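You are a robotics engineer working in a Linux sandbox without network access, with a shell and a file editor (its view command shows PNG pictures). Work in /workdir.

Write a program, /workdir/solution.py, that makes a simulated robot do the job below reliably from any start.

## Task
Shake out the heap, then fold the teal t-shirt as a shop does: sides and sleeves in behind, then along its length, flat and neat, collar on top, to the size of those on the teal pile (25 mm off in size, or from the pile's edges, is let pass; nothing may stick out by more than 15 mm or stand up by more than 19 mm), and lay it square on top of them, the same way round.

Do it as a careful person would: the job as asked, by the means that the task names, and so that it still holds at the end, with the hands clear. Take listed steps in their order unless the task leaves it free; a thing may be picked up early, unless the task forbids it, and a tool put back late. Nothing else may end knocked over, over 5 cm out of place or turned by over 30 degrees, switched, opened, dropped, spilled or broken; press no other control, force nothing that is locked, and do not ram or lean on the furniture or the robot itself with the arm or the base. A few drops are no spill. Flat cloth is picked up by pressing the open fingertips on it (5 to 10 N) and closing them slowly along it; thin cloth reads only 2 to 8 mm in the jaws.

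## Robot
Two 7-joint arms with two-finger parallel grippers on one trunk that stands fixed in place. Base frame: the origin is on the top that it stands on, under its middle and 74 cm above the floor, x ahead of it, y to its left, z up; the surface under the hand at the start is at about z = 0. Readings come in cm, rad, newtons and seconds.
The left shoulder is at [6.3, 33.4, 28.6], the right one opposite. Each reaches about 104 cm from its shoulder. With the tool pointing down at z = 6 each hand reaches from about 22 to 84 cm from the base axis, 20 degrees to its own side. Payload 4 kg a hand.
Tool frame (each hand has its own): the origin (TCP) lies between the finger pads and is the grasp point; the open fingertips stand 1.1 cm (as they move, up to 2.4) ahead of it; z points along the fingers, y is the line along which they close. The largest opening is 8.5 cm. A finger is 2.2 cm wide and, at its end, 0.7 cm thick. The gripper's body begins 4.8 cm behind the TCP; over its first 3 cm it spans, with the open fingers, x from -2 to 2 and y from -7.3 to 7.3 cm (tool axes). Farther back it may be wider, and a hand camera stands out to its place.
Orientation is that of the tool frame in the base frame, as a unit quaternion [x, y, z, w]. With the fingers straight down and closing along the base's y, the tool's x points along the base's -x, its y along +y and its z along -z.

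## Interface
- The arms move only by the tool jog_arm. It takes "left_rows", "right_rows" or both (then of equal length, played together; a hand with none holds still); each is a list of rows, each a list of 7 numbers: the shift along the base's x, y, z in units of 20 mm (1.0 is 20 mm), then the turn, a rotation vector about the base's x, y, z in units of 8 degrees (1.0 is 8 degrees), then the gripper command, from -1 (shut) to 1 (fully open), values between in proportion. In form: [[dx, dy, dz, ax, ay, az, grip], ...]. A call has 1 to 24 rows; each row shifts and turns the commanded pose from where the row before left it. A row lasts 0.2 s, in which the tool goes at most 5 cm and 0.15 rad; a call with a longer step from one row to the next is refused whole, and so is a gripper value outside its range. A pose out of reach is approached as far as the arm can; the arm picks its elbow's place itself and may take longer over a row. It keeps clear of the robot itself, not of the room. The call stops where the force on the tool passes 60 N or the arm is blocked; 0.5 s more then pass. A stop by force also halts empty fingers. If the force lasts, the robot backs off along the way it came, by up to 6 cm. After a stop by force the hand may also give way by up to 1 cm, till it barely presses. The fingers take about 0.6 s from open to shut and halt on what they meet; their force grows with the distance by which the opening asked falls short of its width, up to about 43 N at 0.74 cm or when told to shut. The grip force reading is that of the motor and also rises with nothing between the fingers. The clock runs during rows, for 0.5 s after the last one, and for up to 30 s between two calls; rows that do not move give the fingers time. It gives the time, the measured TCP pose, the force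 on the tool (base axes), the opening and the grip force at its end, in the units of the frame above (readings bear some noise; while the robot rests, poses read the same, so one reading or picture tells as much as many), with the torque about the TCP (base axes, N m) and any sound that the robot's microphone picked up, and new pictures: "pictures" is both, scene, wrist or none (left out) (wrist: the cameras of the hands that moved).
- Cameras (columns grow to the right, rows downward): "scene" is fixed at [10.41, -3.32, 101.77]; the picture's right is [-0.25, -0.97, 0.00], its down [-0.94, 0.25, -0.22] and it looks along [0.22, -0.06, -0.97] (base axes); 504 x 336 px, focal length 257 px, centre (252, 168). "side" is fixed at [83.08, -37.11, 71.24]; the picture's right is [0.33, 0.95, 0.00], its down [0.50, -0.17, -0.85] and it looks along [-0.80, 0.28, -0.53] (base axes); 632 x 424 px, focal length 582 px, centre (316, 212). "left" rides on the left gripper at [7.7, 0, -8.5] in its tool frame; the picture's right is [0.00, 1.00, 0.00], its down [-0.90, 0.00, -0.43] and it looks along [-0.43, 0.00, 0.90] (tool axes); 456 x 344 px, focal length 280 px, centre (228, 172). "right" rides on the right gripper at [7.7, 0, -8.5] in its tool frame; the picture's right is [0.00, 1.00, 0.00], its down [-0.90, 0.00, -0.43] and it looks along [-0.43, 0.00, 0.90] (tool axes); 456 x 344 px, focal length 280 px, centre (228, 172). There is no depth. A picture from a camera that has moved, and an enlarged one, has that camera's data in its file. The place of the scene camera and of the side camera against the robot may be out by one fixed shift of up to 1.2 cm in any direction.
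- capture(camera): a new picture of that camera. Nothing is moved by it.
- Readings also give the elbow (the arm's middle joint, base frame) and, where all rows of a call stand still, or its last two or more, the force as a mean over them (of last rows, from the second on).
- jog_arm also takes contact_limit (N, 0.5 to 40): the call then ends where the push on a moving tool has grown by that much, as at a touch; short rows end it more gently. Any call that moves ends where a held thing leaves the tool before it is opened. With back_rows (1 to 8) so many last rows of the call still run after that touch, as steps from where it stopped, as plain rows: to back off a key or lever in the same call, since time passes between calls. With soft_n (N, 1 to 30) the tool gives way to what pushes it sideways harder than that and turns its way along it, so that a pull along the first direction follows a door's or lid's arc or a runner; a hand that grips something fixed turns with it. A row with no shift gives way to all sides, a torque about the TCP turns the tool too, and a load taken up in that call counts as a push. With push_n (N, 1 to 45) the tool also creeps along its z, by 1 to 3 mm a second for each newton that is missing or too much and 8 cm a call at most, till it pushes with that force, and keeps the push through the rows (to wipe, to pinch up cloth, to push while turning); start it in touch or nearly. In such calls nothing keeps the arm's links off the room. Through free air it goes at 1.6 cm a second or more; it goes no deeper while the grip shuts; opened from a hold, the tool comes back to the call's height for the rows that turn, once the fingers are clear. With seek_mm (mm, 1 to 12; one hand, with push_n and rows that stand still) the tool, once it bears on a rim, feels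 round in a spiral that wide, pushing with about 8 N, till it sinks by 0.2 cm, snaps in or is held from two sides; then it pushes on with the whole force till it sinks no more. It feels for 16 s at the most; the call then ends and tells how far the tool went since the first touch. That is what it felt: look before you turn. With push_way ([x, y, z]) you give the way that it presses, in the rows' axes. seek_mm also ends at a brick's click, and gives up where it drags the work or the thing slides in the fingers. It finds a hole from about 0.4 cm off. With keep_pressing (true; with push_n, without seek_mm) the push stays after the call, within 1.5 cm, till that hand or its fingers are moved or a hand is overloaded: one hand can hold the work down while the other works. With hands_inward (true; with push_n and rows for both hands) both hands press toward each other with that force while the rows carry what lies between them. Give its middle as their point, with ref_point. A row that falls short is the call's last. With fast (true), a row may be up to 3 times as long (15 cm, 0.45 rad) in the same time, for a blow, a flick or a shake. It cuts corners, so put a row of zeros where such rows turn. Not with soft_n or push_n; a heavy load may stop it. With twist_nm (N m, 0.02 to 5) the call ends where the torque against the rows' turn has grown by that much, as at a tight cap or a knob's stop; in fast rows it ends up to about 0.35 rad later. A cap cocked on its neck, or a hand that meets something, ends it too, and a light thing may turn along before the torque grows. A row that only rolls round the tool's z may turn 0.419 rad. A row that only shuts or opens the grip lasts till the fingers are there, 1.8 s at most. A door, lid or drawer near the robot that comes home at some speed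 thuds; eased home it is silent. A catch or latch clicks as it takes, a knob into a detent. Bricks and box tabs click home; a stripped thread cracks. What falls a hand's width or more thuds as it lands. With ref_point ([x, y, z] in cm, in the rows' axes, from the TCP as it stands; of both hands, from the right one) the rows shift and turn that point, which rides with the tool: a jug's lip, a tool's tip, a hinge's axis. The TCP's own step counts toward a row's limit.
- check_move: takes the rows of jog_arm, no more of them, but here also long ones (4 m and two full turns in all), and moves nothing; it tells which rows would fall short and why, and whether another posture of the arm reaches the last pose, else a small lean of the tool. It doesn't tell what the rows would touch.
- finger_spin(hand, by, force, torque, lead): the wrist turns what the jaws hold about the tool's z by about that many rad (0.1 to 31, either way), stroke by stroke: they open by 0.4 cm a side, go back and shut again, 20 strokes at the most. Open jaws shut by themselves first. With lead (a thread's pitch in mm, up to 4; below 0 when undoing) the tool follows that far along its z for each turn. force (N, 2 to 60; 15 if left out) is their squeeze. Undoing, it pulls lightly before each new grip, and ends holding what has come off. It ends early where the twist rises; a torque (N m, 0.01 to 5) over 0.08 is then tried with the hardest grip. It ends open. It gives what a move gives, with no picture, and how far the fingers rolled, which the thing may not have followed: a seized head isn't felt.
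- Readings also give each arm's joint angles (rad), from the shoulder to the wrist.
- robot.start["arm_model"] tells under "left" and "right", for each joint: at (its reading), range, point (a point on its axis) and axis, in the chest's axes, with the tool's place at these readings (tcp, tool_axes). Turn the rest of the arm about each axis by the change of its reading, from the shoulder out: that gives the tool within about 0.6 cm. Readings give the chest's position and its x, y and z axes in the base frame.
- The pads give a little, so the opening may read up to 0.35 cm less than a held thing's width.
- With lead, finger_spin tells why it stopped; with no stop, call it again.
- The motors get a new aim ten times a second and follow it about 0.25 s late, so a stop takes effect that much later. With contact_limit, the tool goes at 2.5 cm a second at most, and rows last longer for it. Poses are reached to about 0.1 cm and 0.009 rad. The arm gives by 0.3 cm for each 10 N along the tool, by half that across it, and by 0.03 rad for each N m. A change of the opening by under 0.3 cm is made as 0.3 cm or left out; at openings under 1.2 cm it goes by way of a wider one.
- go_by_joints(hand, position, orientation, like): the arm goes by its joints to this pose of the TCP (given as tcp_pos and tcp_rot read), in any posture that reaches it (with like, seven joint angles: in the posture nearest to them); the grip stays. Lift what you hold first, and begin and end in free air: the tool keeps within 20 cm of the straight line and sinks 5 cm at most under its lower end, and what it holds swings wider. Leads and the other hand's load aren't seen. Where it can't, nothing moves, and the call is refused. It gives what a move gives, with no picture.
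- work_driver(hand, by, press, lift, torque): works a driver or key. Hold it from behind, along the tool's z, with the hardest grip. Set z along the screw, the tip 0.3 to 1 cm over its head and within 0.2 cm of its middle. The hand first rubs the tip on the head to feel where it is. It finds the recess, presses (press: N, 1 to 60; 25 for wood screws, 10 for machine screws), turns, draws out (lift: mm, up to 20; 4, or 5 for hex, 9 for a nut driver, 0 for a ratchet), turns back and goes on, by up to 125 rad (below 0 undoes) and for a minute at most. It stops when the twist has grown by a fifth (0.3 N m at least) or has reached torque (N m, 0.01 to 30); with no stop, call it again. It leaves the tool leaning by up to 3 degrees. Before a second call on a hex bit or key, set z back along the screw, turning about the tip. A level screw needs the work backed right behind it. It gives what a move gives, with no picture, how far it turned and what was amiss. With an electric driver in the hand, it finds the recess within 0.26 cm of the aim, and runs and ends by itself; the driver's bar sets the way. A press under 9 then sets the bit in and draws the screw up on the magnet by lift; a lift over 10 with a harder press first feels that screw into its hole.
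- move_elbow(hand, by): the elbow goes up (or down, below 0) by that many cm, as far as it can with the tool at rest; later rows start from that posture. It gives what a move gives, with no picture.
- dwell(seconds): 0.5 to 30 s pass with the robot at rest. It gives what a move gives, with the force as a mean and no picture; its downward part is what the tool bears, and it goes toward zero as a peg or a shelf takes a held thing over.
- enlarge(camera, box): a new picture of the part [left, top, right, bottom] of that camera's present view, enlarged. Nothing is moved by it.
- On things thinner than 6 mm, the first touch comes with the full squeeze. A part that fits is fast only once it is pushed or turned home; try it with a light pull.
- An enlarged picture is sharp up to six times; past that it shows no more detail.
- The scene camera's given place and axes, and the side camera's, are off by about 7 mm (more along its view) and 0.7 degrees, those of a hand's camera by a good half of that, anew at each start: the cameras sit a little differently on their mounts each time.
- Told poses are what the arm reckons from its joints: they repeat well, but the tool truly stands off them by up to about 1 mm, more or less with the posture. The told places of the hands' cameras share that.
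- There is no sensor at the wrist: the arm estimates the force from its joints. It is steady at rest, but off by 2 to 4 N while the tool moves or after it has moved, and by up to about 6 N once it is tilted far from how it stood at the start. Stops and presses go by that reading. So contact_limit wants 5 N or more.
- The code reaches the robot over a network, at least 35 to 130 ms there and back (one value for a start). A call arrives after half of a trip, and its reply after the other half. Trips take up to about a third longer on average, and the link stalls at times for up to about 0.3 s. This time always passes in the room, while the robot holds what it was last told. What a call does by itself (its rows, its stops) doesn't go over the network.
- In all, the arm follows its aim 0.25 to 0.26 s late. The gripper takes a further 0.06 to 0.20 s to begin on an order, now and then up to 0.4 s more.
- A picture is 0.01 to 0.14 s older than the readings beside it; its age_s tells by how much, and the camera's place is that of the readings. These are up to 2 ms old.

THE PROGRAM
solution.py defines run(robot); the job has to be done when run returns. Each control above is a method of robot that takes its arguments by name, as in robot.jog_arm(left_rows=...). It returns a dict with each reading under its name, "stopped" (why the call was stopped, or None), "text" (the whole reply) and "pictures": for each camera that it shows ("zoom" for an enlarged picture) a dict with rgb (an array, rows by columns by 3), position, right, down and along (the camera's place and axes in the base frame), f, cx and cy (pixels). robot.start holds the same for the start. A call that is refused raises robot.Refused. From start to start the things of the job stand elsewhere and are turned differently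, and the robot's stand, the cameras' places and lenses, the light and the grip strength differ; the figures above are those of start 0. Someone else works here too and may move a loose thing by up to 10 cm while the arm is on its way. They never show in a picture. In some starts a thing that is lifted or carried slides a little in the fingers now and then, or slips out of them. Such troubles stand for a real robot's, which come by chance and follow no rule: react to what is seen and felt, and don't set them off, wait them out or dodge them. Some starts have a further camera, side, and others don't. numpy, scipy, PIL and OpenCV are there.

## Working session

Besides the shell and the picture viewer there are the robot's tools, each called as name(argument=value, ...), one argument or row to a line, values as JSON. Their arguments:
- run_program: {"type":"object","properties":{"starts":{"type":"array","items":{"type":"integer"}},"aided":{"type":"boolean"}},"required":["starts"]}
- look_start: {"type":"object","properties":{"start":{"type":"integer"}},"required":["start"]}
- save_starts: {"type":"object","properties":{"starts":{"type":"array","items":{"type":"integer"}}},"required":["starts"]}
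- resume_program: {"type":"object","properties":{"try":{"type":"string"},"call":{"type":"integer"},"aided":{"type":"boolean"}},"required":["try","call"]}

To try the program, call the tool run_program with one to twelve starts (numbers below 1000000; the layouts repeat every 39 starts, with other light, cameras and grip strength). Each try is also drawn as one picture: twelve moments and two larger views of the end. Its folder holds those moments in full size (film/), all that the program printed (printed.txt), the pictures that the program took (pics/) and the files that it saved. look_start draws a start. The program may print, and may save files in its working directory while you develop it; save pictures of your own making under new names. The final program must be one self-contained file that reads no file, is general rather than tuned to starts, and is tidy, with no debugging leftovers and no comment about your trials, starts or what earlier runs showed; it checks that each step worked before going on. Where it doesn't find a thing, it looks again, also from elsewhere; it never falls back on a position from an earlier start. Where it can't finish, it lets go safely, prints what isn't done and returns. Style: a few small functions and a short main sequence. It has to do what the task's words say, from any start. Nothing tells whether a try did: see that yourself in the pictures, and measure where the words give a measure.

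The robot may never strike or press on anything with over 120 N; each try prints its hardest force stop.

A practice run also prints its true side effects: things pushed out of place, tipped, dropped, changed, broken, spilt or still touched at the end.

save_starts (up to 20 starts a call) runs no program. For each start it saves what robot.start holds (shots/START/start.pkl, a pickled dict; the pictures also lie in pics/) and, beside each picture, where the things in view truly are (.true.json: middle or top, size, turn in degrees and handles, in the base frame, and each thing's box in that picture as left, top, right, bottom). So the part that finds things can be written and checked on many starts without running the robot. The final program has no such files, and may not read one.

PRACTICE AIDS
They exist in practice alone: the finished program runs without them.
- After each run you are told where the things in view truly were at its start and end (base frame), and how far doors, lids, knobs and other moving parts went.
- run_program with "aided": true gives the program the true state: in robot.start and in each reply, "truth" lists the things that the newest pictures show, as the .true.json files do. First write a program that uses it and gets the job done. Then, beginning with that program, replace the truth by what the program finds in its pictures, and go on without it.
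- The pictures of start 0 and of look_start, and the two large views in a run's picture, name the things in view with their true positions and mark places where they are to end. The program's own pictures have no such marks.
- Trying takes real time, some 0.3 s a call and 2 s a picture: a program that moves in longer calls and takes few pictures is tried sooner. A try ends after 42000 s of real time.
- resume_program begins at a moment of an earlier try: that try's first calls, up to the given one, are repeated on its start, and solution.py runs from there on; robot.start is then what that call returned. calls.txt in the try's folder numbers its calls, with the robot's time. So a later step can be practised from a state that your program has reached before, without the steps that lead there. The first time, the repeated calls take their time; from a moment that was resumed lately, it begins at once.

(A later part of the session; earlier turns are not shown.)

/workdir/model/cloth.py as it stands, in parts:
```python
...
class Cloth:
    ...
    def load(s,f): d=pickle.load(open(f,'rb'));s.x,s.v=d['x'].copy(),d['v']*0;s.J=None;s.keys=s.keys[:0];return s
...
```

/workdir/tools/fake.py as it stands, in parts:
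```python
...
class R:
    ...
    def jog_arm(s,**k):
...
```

View /tmp/a.png

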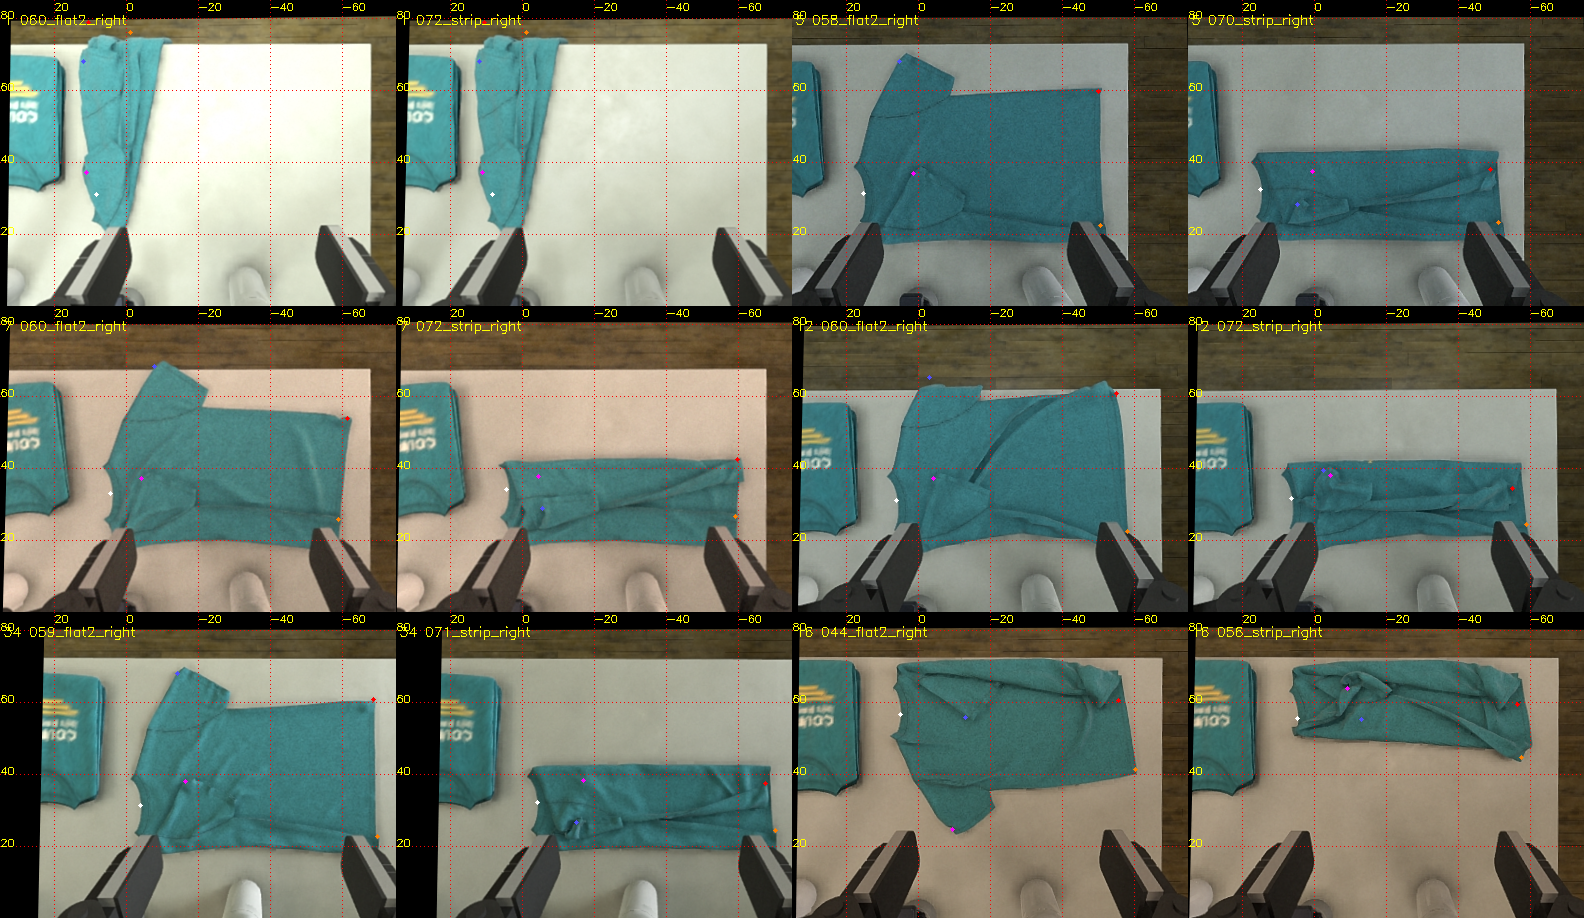

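```bash
cd /workdir; cat > /tmp/l.py <<'E'
import json,glob,numpy as np
for sid in range(39):
    T={}
    for f in glob.glob(f'shots/{sid}/pics/*.true.json'):
        for t in json.load(open(f))['things']:
            if t['name']=='teal t-shirt': T['s']=t
            elif t['name'].startswith('folded') and t['centre'][2]>2: T['p']=t
    p=T.get('p');s=T.get('s')
    if sid==0: print(p,s)
    tip=s['own_corners'][2] if s else None
    print(sid, p and p['centre'][:2], p and p['yaw']-90, p and 57+5*np.ceil((p['centre'][0]-37.5)/5), 'heap',s and s['centre'][:2],'tip',tip, tip and round(np.hypot(tip[0]-6,tip[1]+33)), tip and round(np.hypot(tip[0]-6,tip[1]-33)))
E
python /tmp/l.py; for s in 7 3 25 8; do echo == $s; tail -n 16 runs/012_start$s/log.txt | cut -c1-250; cat runs/012_start$s/printed.txt | head -20; done
```

```text
{'name': 'folded teal t-shirt', 'centre': [36.9, 24.4, 2.9], 'size': [28.6, 37.2, 2.0], 'yaw': 90.0, 'tilt': 0, 'foot_top_z': [2.0, 3.9], 'box': [276, 0, 456, 152]} {'name': 'teal t-shirt', 'centre': [18.2, -11.7, 4.4], 'corners': [[26.0, -20.1, 0.3], [26.8, 2.0, 0.7], [11.3, -0.4, 0.2], [10.8, -18.2, 6.2]], 'top_z': 14.5, 'own_corners': [[27.6, -12.3, 0.4], [16.8, -13.4, 0.2], [28.1, -0.2, 1.2], [24.0, -18.6, 0.1]], 'lies_open': 0.12, 'neck': [7.7, -6.9, 0.4]}
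0 [36.9, 24.4] 0.0 57.0 heap [18.2, -11.7] tip [28.1, -0.2, 1.2] 40 40
1 [50.3, 30.3] -1.0 72.0 heap [26.4, -3.8] tip [34.0, 9.3, 1.2] 51 37
2 [46.4, 39.9] 4.0 67.0 heap [21.3, 5.7] tip [29.5, 18.5, 1.2] 57 28
3 [48.7, 39.5] -4.0 72.0 heap [27.3, 5.2] tip [35.0, 18.3, 1.2] 59 33
4 [46.4, 29.7] 0.0 67.0 heap [29.0, -6.5] tip [40.3, 3.5, 1.2] 50 45
5 [48.3, 39.8] 4.0 72.0 heap [35.9, 4.1] tip [42.2, 17.8, 1.2] 62 39
6 [52.2, 39.5] 1.0 72.0 heap [25.0, 5.4] tip [34.3, 17.3, 1.2] 58 32
7 [44.4, 30.3] 6.0 67.0 heap [21.0, -4.1] tip [28.8, 8.9, 1.2] 48 33
8 None None None heap [57.8, -12.2] tip [45.2, -4.1, 1.2] 49 54
9 [44.9, 25.1] 6.0 67.0 heap [24.8, -9.6] tip [34.4, 2.2, 1.2] 45 42
10 [41.9, 19.5] 2.0 62.0 heap [23.7, -15.8] tip [30.2, -2.1, 1.2] 39 43
11 [50.7, 22.2] 6.0 72.0 heap [57.7, -27.2] tip [45.2, -19.2, 1.2] 42 65
12 [40.0, 30.3] 3.0 62.0 heap [25.8, -6.4] tip [33.5, 6.6, 1.2] 48 38
13 [49.8, 22.4] 7.0 72.0 heap [53.2, -28.8] tip [65.8, -36.9, 1.2] 60 92
14 [48.7, 23.4] 1.0 72.0 heap [53.2, -28.9] tip [65.7, -36.9, 1.2] 60 92
15 [47.2, 34.5] 1.0 67.0 heap [26.1, 0.1] tip [32.9, 13.7, 1.2] 54 33
16 [52.2, 29.5] 1.0 72.0 heap [31.6, -6.3] tip [40.5, 5.9, 1.2] 52 44
17 [49.2, 29.3] -6.0 72.0 heap [30.1, -5.1] tip [38.9, 7.3, 1.2] 52 42
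18 [48.9, 20.0] 0.0 72.0 heap [27.8, -16.2] tip [38.9, -5.8, 1.2] 43 51
19 [41.4, 40.4] 3.0 62.0 heap [17.0, 4.4] tip [28.5, 14.4, 1.2] 52 29
20 [46.5, 25.2] 1.0 67.0 heap [21.6, -11.3] tip [33.2, -1.5, 1.2] 42 44
21 [39.0, 20.0] -4.0 62.0 heap [22.0, -16.5] tip [33.1, -6.2, 1.2] 38 48
22 [40.2, 19.7] 0.0 62.0 heap [23.0, -16.1] tip [28.0, -1.8, 1.2] 38 41
23 [50.3, 20.2] 2.0 72.0 heap [34.7, -15.7] tip [46.5, -6.2, 1.2] 49 56
24 [44.6, 23.8] -3.0 67.0 heap [26.8, -11.7] tip [35.0, 1.1, 1.2] 45 43
25 None None None heap [48.2, -13.9] tip [60.7, -21.9, 1.2] 56 77
26 [50.7, 39.2] -1.0 72.0 heap [26.1, 4.7] tip [36.1, 16.1, 1.2] 58 35
27 [40.9, 19.7] 3.0 62.0 heap [19.4, -16.4] tip [28.6, -4.3, 1.2] 37 44
28 [47.2, 24.5] 1.0 67.0 heap [24.2, -10.3] tip [35.1, 0.2, 1.2] 44 44
29 [45.2, 25.0] 5.0 67.0 heap [28.7, -11.4] tip [40.5, -1.9, 1.2] 46 49
30 [48.3, 29.9] -9.0 72.0 heap [28.5, -6.2] tip [34.3, 7.8, 1.2] 50 38
31 [41.3, 25.3] 2.0 62.0 heap [17.0, -10.0] tip [26.8, 1.6, 1.2] 40 38
32 [47.2, 29.5] 1.0 67.0 heap [21.8, -6.3] tip [30.7, 5.9, 1.2] 46 37
33 [40.5, 29.3] -1.0 62.0 heap [19.6, -5.0] tip [30.0, 6.0, 1.2] 46 36
34 [48.9, 19.9] -2.0 72.0 heap [29.7, -15.2] tip [39.9, -4.0, 1.2] 45 50
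35 [47.2, 24.5] 1.0 67.0 heap [27.8, -11.1] tip [31.9, 3.5, 1.2] 45 39
36 [52.2, 19.8] 2.0 72.0 heap [29.3, -16.4] tip [39.5, -5.2, 1.2] 44 51
37 [42.2, 29.5] 1.0 62.0 heap [22.5, -5.5] tip [25.9, 9.3, 1.2] 47 31
38 [49.1, 19.2] -6.0 72.0 heap [32.4, -15.5] tip [39.3, -1.9, 1.2] 46 48
== 7
18 lift_heap/pinch/move t=48.0 real=50 | [26.47, 7.26, 2.81] F[0.0, 0.3, 1.4] w5.04/0.3 | [58.02, -39.98, 27.06] F[3.3, 1.3, 1.4] w8.52/0.0 
19 lift_heap/pinch t=56.0 real=283 | [26.45, 7.21, 2.85] F[0.5, 1.4, 6.6] w0.77/8.1 | [58.02, -39.98, 27.05] F[3.3, 1.3, 1.4] w8.52/0.1 
20 lift_heap/pinch/set_grip t=57.0 real=310 | [26.45, 7.21, 2.85] F[0.5, 1.4, 6.6] w0.77/8.4 | [58.02, -39.98, 27.05] F[3.3, 1.3, 1.4] w8.52/0.1 
21 lift_heap/move t=62.4 real=446 | [47.37, -5.6, 94.94] F[2.3, 2.7, -3.7] w0.41/30.5 | [58.02, -39.97, 27.06] F[3.2, 1.2, 1.4] w8.52/0.1 
22 lift_heap/move t=64.0 real=480 | [48.01, -6.01, 98.74] F[3.2, 3.9, -3.4] w0.41/31.0 | [58.02, -39.98, 27.05] F[3.3, 1.2, 1.5] w8.52/0.1 
23 lift_heap/shake t=66.0 real=519 | [47.96, -5.93, 98.71] F[1.7, 3.2, -3.6] w0.41/31.0 | [58.02, -39.97, 27.06] F[3.2, 1.3, 1.5] w8.52/0.2 
24 catch_lowest t=67.6 real=550 | [47.97, -5.94, 98.7] F[1.9, 2.9, -3.7] w0.41/30.7 | [58.02, -39.98, 27.05] F[3.3, 1.3, 1.4] w8.52/0.2 
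25 PIC catch_lowest_right [[54.1, -5.7, 27.0], [45.1, -9.5, 49.1], [49.7, -6.7, 96.4], [44.4, -11.2, 35.1]] neck [53.0, -1.4, 69.0] open 0.07 top 100.8 box [[52.4, -19.8, 38.9], [59.2, -14.6, 42.7], [54.4, 1.1, 76.4], [42.7, -7.8, 41.8]]
26 catch_lowest/move t=70.2 real=598 | [47.99, -5.97, 98.73] F[2.6, 1.9, -3.8] w0.41/31.2 | [50.82, -19.55, 29.31] F[2.9, -0.2, 1.8] w8.52/0.1 
27 PIC catch_lowest_right [[54.1, -5.6, 27.1], [45.1, -9.4, 49.1], [49.7, -6.7, 96.5], [44.4, -11.1, 35.1]] neck [53.1, -1.5, 69.1] open 0.07 top 100.8 box [[52.4, -19.8, 38.9], [59.2, -14.7, 42.7], [54.5, 1.1, 76.5], [42.7, -7.7, 41.8]]
## tip first=[53.7, -4.8, 27.6] tip=[53.4, -14.7, 26.7]
28 catch_lowest/move t=72.1 real=630 | [47.98, -5.96, 98.74] F[3.0, 2.6, -3.8] w0.41/31.0 | [53.49, -14.18, 28.73] F[2.7, -0.4, 1.9] w8.52/0.1 
29 catch_lowest/set_grip t=73.7 real=654 | [47.98, -5.96, 98.74] F[3.0, 2.7, -3.9] w0.41/31.0 | [53.49, -14.21, 28.74] F[2.8, -0.4, 1.9] w0.0/25.2 
TROUBLE the right hand holds no cloth
30 PIC trouble_scene [[54.1, -5.6, 27.1], [45.1, -9.5, 49.1], [49.7, -6.7, 96.5], [44.5, -11.1, 35.1]] neck [53.0, -1.4, 69.1] open 0.07 top 100.8 box [[52.4, -19.8, 38.9], [59.2, -14.6, 42.7], [54.5, 1.1, 76.5], [42.8, -7.7, 41.8]]
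31 PIC trouble_side [[54.1, -5.6, 27.1], [45.1, -9.4, 49.1], [49.7, -6.7, 96.5], [44.5, -11.1, 35.1]] neck [53.0, -1.4, 69.1] open 0.07 top 100.8 box [[52.4, -19.8, 38.9], [59.2, -14.7, 42.7], [54.5, 1.1, 76.5], [42.8, -7.7, 41.8]]
trouble the right hand holds no cloth
== 3
## true [([48.7, 39.5, 2.9], 86.0)]
10 lift_heap/overview/move t=31.1 real=27 | [37.96, 46.35, 42.01] F[1.1, 0.0, -0.7] w8.53/0.2 | [40.0, -24.96, 45.03] F[0.7, -0.8, -0.5] w8.53/0.1 
11 lift_heap/overview/look/move t=32.7 real=28 | [37.96, 46.36, 42.01] F[1.1, 0.0, -0.8] w8.53/0.0 | [34.33, -15.63, 62.15] F[1.0, 1.2, -0.5] w8.53/0.1 
12 PIC lift_heap-overview_right [[36.6, 6.3, 0.4], [26.3, 3.3, 0.2], [35.0, 18.3, 1.2], [34.3, -0.6, 0.1]] neck [16.2, 8.2, 0.4] open 0.12 top 14.4 box [[21.1, -2.5, 6.2], [36.4, -1.7, 0.3], [33.4, 20.1, 0.7], [16.2, 12.3, 0.9]]
13 lift_heap/overview/move t=35.5 real=30 | [37.96, 46.36, 42.01] F[1.1, 0.1, -0.9] w8.53/0.0 | [42.14, -35.96, 40.05] F[0.3, -0.1, -0.3] w8.53/0.0 
14 lift_heap/go t=39.8 real=33 | [37.96, 46.36, 42.01] F[1.1, 0.0, -0.8] w8.53/0.1 | [58.02, -39.96, 27.04] F[0.7, 1.9, 0.7] w8.53/0.0 
15 lift_heap/find_tip/look/move t=43.0 real=35 | [26.76, 9.09, 44.29] F[1.4, 0.2, 0.8] w8.53/0.1 | [58.01, -39.93, 27.03] F[0.6, 2.2, 0.6] w8.53/0.0 
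16 PIC lift_heap-find_tip_left [[36.6, 6.3, 0.4], [26.3, 3.3, 0.2], [35.0, 18.3, 1.2], [34.3, -0.6, 0.1]] neck [16.2, 8.2, 0.4] open 0.12 top 14.4 box [[21.1, -2.5, 6.2], [36.4, -1.7, 0.3], [33.4, 20.1, 0.7], [16.2, 12.3, 0.9]]
17 lift_heap/pinch/move t=46.4 real=38 | [32.15, 17.27, 9.9] F[2.0, 0.6, 1.6] w5.04/0.1 | [58.02, -39.94, 27.02] F[0.5, 2.2, 0.8] w8.53/0.1 
18 lift_heap/pinch/move t=47.6 real=46 | [32.22, 17.31, 2.82] F[0.5, 0.6, 0.8] w5.04/0.1 | [58.01, -39.93, 27.05] F[0.5, 2.1, 0.6] w8.53/0.0 
19 lift_heap/pinch t=55.9 real=282 | [32.2, 17.32, 2.7] F[0.7, 0.5, 7.1] w0.8/7.8 | [58.01, -39.94, 27.04] F[0.6, 2.1, 0.8] w8.53/0.1 
20 lift_heap/pinch/set_grip t=56.9 real=309 | [32.2, 17.32, 2.7] F[0.8, 0.6, 6.8] w0.8/8.0 | [58.01, -39.94, 27.04] F[0.6, 2.2, 0.5] w8.53/0.1 
21 lift_heap/move t=62.2 real=450 | [46.86, -5.43, 92.19] F[0.5, 4.5, 2.4] w0.0/17.4 | [58.01, -39.94, 27.04] F[0.5, 2.0, 0.6] w8.53/0.1 STOP stopped in row 24 (left hand): the held thing left the tool; the commanded pose is now the measured one
TROUBLE stopped in row 24 (left hand): the held thing left the tool; the commanded pose is now the measured one
22 PIC trouble_scene [[53.9, -6.2, 0.1], [47.4, -1.3, 0.1], [54.2, 5.0, 6.6], [42.3, -3.5, 0.1]] neck [55.2, -2.0, 4.5] open 0.12 top 13.2 box [[43.0, -17.2, 1.1], [57.1, -15.8, 0.4], [53.6, 5.9, 7.1], [41.0, 2.0, 1.4]]
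23 PIC trouble_side [[53.9, -6.2, 0.1], [47.4, -1.3, 0.1], [54.1, 5.2, 6.5], [42.3, -3.5, 0.1]] neck [55.3, -1.9, 4.6] open 0.12 top 13.2 box [[43.0, -17.2, 1.1], [57.1, -15.8, 0.4], [53.5, 6.1, 7.0], [41.7, 2.9, 1.2]]
trouble stopped in row 24 (left hand): the held thing left the tool; the commanded pose is now the measured one
== 25
59 spread/move t=147.3 real=1827 | [15.68, 4.0, 3.54] F[0.2, -4.3, -0.6] w0.29/25.9 | [15.36, -53.21, 4.96] F[-0.2, 3.6, -0.4] w0.25/25.4 
60 spread/release/set_grip t=148.6 real=1845 | [15.58, 4.2, 3.44] F[-1.0, -1.4, -2.0] w3.48/0.1 | [15.41, -53.34, 5.03] F[-1.5, -1.0, -1.8] w3.51/0.0 
61 spread/release/move t=150.9 real=1860 | [15.55, 4.16, 9.39] F[0.0, -1.1, -2.3] w3.48/0.1 | [15.44, -53.33, 11.01] F[-0.8, 0.5, -3.2] w3.51/0.0 
62 spread/release/move t=152.1 real=1861 | [15.5, 4.19, 19.48] F[-1.0, 0.1, -2.1] w3.48/0.0 | [15.48, -53.31, 21.02] F[-1.6, -0.1, -1.6] w3.55/0.0 
63 spread/overview/move t=155.8 real=1864 | [38.11, 41.57, 41.94] F[0.0, -0.8, -1.6] w8.47/0.0 | [39.89, -25.11, 44.97] F[-1.8, -1.3, -0.4] w8.51/0.0 
64 spread/overview/look/move t=158.1 real=1866 | [38.11, 41.56, 41.94] F[0.0, -0.7, -1.6] w8.47/0.1 | [34.45, -20.36, 62.09] F[-1.0, 0.8, -1.8] w8.51/0.0 
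65 PIC spread-overview_right [[70.2, -6.2, -5.8], [62.7, -52.0, 1.3], [10.8, -41.8, 0.4], [25.9, 15.0, 0.7]] neck [8.0, -13.0, 0.2] open 0.85 top 4.5 box [[62.7, -52.0, 1.3], [70.2, -6.2, -5.8], [24.9, 14.3, 0.5], [11.6, -42.8, 0.7]]
66 spread/overview/move t=160.9 real=1868 | [38.11, 41.56, 41.93] F[0.0, -0.8, -1.6] w8.47/0.2 | [42.01, -35.91, 40.07] F[-1.5, -1.4, -1.9] w8.51/0.1 
## flat neck=[55.4, -2.6, 0.0] heading=-100.04 score=0.59 far=[66.7, -44.2, 0.0] shoulder=[68.3, -8.7, 0.0] hem=[55.8, -48.2, 0.0] yellow=0.0
67 fold_sides/pinch/move t=164.6 real=1871 | [68.33, -8.72, 9.91] F[-0.7, -0.6, -0.7] w5.0/0.1 | [55.78, -48.25, 9.89] F[-0.5, -0.3, -0.5] w5.04/0.1 
68 fold_sides/pinch/move t=165.8 real=1875 | [68.25, -8.74, 2.89] F[-0.7, 0.1, -1.0] w5.0/0.0 | [55.79, -48.12, 2.92] F[-0.9, 0.5, -0.8] w5.04/0.1 
69 fold_sides/pinch t=173.7 real=2042 | [68.88, -8.54, 0.46] F[8.5, -1.1, 5.1] w0.0/21.0 | [55.96, -48.18, 2.52] F[-2.5, -1.0, 7.0] w0.61/3.4 
70 fold_sides/pinch/set_grip t=174.7 real=2066 | [68.88, -8.54, 0.46] F[8.5, -1.1, 5.2] w0.0/21.5 | [55.96, -48.18, 2.52] F[-2.5, -0.8, 7.0] w0.61/3.5 
TROUBLE the left hand holds no cloth
71 PIC trouble_scene [[68.7, -7.6, -10.2], [61.3, -51.8, 1.5], [11.1, -42.0, 0.5], [28.8, 15.8, 0.8]] neck [9.2, -12.3, 0.2] open 0.85 top 4.2 box [[61.3, -51.8, 1.5], [68.1, -4.2, -0.5], [28.8, 15.8, 0.8], [12.5, -44.2, 1.1]]
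72 PIC trouble_side [[68.7, -7.6, -10.2], [61.3, -51.8, 1.5], [11.1, -42.0, 0.5], [28.8, 15.8, 0.8]] neck [9.2, -12.3, 0.2] open 0.85 top 4.2 box [[61.3, -51.8, 1.5], [68.1, -4.2, -0.5], [28.8, 15.8, 0.8], [12.5, -44.2, 1.1]]
trouble the left hand holds no cloth
== 8
88 take_shoulders/pinch/move t=208.1 real=2438 | [38.1, 42.82, 42.02] F[1.2, -1.0, -1.5] w8.48/0.1 | [38.63, 2.63, 10.17] F[0.3, 0.8, -0.5] w4.09/0.1 
89 take_shoulders/pinch/move t=209.3 real=2449 | [38.1, 42.82, 42.02] F[1.2, -1.0, -1.5] w8.48/0.2 | [38.4, 2.74, 3.26] F[-0.1, -0.1, -1.1] w4.03/0.0 
90 take_shoulders/pinch t=216.4 real=2716 | [38.1, 42.82, 42.02] F[1.2, -1.0, -1.6] w8.48/0.0 | [38.44, 2.83, 2.84] F[-2.0, -1.4, 7.1] w0.23/3.5 
91 take_shoulders/pinch/set_grip t=217.4 real=2746 | [38.1, 42.82, 42.02] F[1.2, -1.0, -1.5] w8.48/0.0 | [38.44, 2.83, 2.84] F[-2.1, -1.5, 7.1] w0.23/3.7 
92 take_shoulders/move t=219.2 real=2791 | [38.1, 42.82, 42.02] F[1.2, -1.0, -1.6] w8.48/0.1 | [38.42, 2.73, 4.7] F[-0.5, -1.8, -3.5] w0.07/24.9 
93 take_shoulders/pinch/move t=222.9 real=2870 | [50.46, 2.7, 10.35] F[-0.4, 1.0, -0.8] w4.03/0.1 | [38.41, 2.72, 4.69] F[-0.5, -1.8, -3.5] w0.07/25.1 
94 take_shoulders/pinch/move t=224.9 real=2914 | [50.47, 2.43, 3.18] F[1.2, 0.4, 0.7] w4.03/0.1 | [38.42, 2.72, 4.69] F[-0.5, -1.8, -3.4] w0.07/24.9 
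95 take_shoulders/pinch t=227.8 real=3006 | [50.52, 2.29, 3.05] F[0.9, -1.5, 6.5] w0.76/22.7 | [38.42, 2.72, 4.69] F[-0.3, -1.7, -3.5] w0.07/25.2 
96 take_shoulders/pinch/set_grip t=228.8 real=3041 | [50.52, 2.29, 3.05] F[0.9, -1.4, 6.5] w0.76/22.1 | [38.42, 2.72, 4.69] F[-0.3, -1.7, -3.5] w0.07/24.8 
97 lay_on_pile/move t=233.2 real=3180 | [57.9, 16.54, 66.63] F[0.4, 0.0, -0.5] w0.72/20.5 | [50.03, 7.43, 67.03] F[-0.6, -1.0, -4.2] w0.07/24.7 
98 PIC up_scene [[60.1, 6.7, 2.2], [65.2, 19.1, 14.3], [59.1, 15.7, 57.7], [49.3, 7.5, 29.3]] neck [52.0, 15.1, 53.0] open 0.08 top 68.0 box [[51.6, 5.4, 30.9], [68.9, 14.5, 14.7], [61.3, 22.2, 53.7], [45.7, 12.2, 44.8]]
99 PIC up_side [[59.3, 6.7, 2.2], [65.8, 18.5, 14.2], [59.1, 15.7, 57.6], [49.3, 7.4, 29.3]] neck [51.9, 15.1, 53.1] open 0.08 top 68.0 box [[51.4, 5.3, 30.9], [69.2, 13.6, 14.7], [61.3, 22.1, 53.7], [45.6, 12.1, 44.8]]
100 lay_on_pile/move t=235.0 real=3231 | [48.77, 29.1, 66.34] F[-0.3, -0.2, -0.5] w0.72/21.1 | [44.91, 18.58, 66.4] F[-1.7, -2.2, -4.3] w0.0/20.3 STOP stopped in row 6 (right hand): the held thing left the tool; the commanded pose is now the measured
TROUBLE stopped in row 6 (right hand): the held thing left the tool; the commanded pose is now the measured one
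101 PIC trouble_scene [[58.4, 20.6, 1.1], [56.9, 37.2, 13.9], [50.3, 29.3, 56.9], [47.2, 25.2, 19.9]] neck [43.9, 27.4, 51.4] open 0.07 top 67.4 box [[60.3, 21.6, 2.7], [60.5, 34.1, 14.4], [51.2, 38.3, 12.0], [41.8, 23.1, 44.1]]
102 PIC trouble_side [[58.3, 20.3, 1.0], [56.9, 36.9, 13.8], [50.3, 29.1, 56.8], [47.1, 24.4, 19.9]] neck [43.9, 27.3, 51.4] open 0.07 top 67.3 box [[59.3, 20.7, 1.9], [60.5, 33.8, 14.3], [51.1, 37.5, 11.7], [41.8, 22.7, 44.2]]
trouble stopped in row 6 (right hand): the held thing left the tool; the commanded pose is now the measured one
```

```bash
cd /workdir; mkdir -p old/src12 && cp src/*.py old/src12/; sed -n 17,22p runs/012_start0/calls.txt | cut -c1-200; cat > solution.py <<'E'
import time
def run(robot):
    t0=time.time()
    def j(tag,rows,**k):
        r=robot.jog_arm(left_rows=rows,**k)
        print(tag,r['t'],round(time.time()-t0),r['left_tcp_pos'][2],r['left_force'][2],r['left_width'],r['left_grasp_force'],r['stopped'])
    g=lambda w:[0]*6+[w/4.25-1]
    P=dict(push_n=7,push_way=[0,0,-1])
    j('ramp to 2.45 then shut',[g(4.15),g(3.3),g(2.45),g(0)],**P)
    j('lift 0.6',[[0,0,0.3,0,0,0,-1]])
    j('ask 0.15',[g(0.15)])
    j('shut',[g(0)])
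    j('ask 1.2',[g(1.2)])
    j('shut',[g(0)])
    j('ask 1.0 + shut',[g(1.0),g(0)])
    j('lift 4',[[0,0,1,0,0,0,-1]]*2)
E
```

```text
17 47.0 s jog_arm
18 48.3 s jog_arm
19 56.2 s jog_arm
20 57.2 s jog_arm
21 62.5 s jog_arm
22 63.8 s jog_arm
```

resume_program(
  try="012_start0",
  call=18,
  aided=true,
)

```text
start 0: the program ran to its end; ended at 76 s after 8 calls; force stops 0; side effects: run shirt is still touched; picture: runs/013_start0/film.png
truly, at the start (base frame, cm): teal t-shirt middle [18.2, -11.7, 4.4], its own corners (two of the hem, then the upper outer ends) [[27.6, -12.3, 0.4], [16.8, -13.4, 0.2], [28.1, -0.2, 1.2], [24.0, -18.6, 0.1]], the middle of its top edge [7.7, -6.9, 0.4], 12% lying open; folded teal t-shirt middle [36.9, 24.4, 2.9], turned 90.0 degrees; folded teal t-shirt middle [35.1, 25.3, 0.9], turned 87.0 degrees
truly, at the end (base frame, cm): teal t-shirt middle [18.2, -11.8, 4.8], its own corners (two of the hem, then the upper outer ends) [[27.6, -12.3, 0.4], [16.8, -13.4, 0.2], [27.0, 0.9, 4.4], [24.0, -18.6, 0.1]], the middle of its top edge [7.7, -6.9, 0.4], 12% lying open; folded teal t-shirt middle [36.9, 24.4, 2.9], turned 90.0 degrees; folded teal t-shirt middle [35.1, 25.3, 0.9], turned 87.0 degrees
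ramp to 2.45 then shut 55.4 144 2.65 6.5 0.72 22.5 None
lift 0.6 56.2 159 2.84 -0.6 0.72 22.1 None
ask 0.15 61.7 256 2.85 -0.7 0.72 21.9 None
shut 67.3 358 2.85 -0.7 0.72 22.5 None
ask 1.2 68.2 372 2.86 -0.7 1.24 0.2 None
shut 73.7 488 2.86 -0.7 0.72 19.5 None
ask 1.0 + shut 74.9 512 2.87 -0.7 0.72 24.1 None
lift 4 75.8 535 6.96 -0.5 0.68 24.1 None
```

```bash
cd /workdir; python tools/rp.py /tmp/a.png 4 0.85 raw 12 7,25,0,13,21,30 'catch_lowest|lay_diagonal'; grep -h '## tip\|## caught\|## diagonal' runs/012_start*/log.txt runs/008_start*/log.txt | cut -c1-100 | paste - - - 
```

```text
## tip first=[54.8, -4.6, 33.6] tip=[55.0, -13.6, 30.4]	## caught length=68.95	## diagonal neck=[35.7, 1.4, 0.0] heading=-43.21 score=0.79
## tip first=[56.8, -4.2, 28.8] tip=[56.8, -8.0, 27.9]	## caught length=71.4	## diagonal neck=[37.7, 5.6, 0.0] heading=-41.03 score=0.78
## tip first=[50.9, -5.3, 35.7] tip=[51.0, -5.4, 35.7]	## caught length=63.06	## diagonal neck=[45.5, 5.9, 0.0] heading=-51.21 score=0.87
## tip first=[49.1, -5.9, 23.6] tip=[48.3, -0.7, 24.1]	## caught length=74.67	## diagonal neck=[40.5, 10.6, 0.0] heading=-47.82 score=0.77
## tip first=[55.1, -4.7, 31.5] tip=[55.3, -11.4, 29.6]	## caught length=69.9	## diagonal neck=[39.3, 11.1, 0.0] heading=-43.36 score=0.83
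## tip first=[58.4, -3.9, 29.0] tip=[58.2, -9.4, 27.7]	## caught length=71.52	## diagonal neck=[35.8, -3.8, 0.0] heading=-44.19 score=0.76
## tip first=[43.2, -6.9, 24.4] tip=[45.6, -14.3, 23.3]	## caught length=75.85	## diagonal neck=[36.6, -6.8, 0.0] heading=-39.39 score=0.75
## tip first=[40.7, -7.2, 22.4] tip=[40.7, -6.9, 22.3]	## caught length=76.15	## diagonal neck=[29.2, 5.4, 0.0] heading=-13.7 score=0.59
## tip first=[56.1, -4.4, 28.5] tip=[56.1, -6.3, 28.1]	## caught length=71.07	## diagonal neck=[40.3, 5.1, 0.0] heading=-44.7 score=0.78
## tip first=[53.7, -4.8, 27.6] tip=[53.4, -14.7, 26.7]	## tip first=[57.4, -4.1, 27.8] tip=[57.3, -8.7, 27.0]	## caught length=72.28
## diagonal neck=[35.9, 9.0, 0.0] heading=-37.7 score=0.78	## tip first=[54.8, -4.5, 33.8] tip=[55.0, -13.1, 30.7]	## caught length=68.7
## diagonal neck=[36.0, 1.6, 0.0] heading=-43.3 score=0.76	## tip first=[56.1, -4.3, 30.3] tip=[56.1, -6.5, 29.7]	## caught length=69.41
## diagonal neck=[40.0, 7.4, 0.0] heading=-43.75 score=0.79	## tip first=[49.3, -5.8, 25.2] tip=[49.2, -5.4, 25.2]	## caught length=73.47
## diagonal neck=[39.8, -0.0, 0.0] heading=-45.19 score=0.82	## tip first=[55.5, -4.5, 37.1] tip=[55.6, -11.5, 34.2]	## caught length=65.23
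## diagonal neck=[34.5, 1.4, 0.0] heading=-40.27 score=0.72	## tip first=[44.8, -6.7, 22.5] tip=[44.4, -5.1, 22.6]	## caught length=76.12
## diagonal neck=[37.1, -6.5, 0.0] heading=-37.91 score=0.77	## tip first=[55.1, -4.5, 29.1] tip=[55.1, -4.4, 29.2]	## caught length=69.88
## diagonal neck=[40.7, 5.9, 0.0] heading=-45.61 score=0.79	## tip first=[58.2, -3.9, 31.3] tip=[57.8, -14.0, 28.5]	## caught length=71.18
## diagonal neck=[39.0, -3.8, 0.0] heading=-43.12 score=0.73	## tip first=[55.9, -4.3, 23.8] tip=[55.9, -0.4, 24.2]	## caught length=75.09
## diagonal neck=[35.0, 11.0, 0.0] heading=-41.67 score=0.74	## tip first=[55.5, -4.5, 29.9] tip=[55.5, -5.4, 29.6]	## caught length=69.63
## diagonal neck=[41.9, 7.0, 0.0] heading=-46.07 score=0.78		
```

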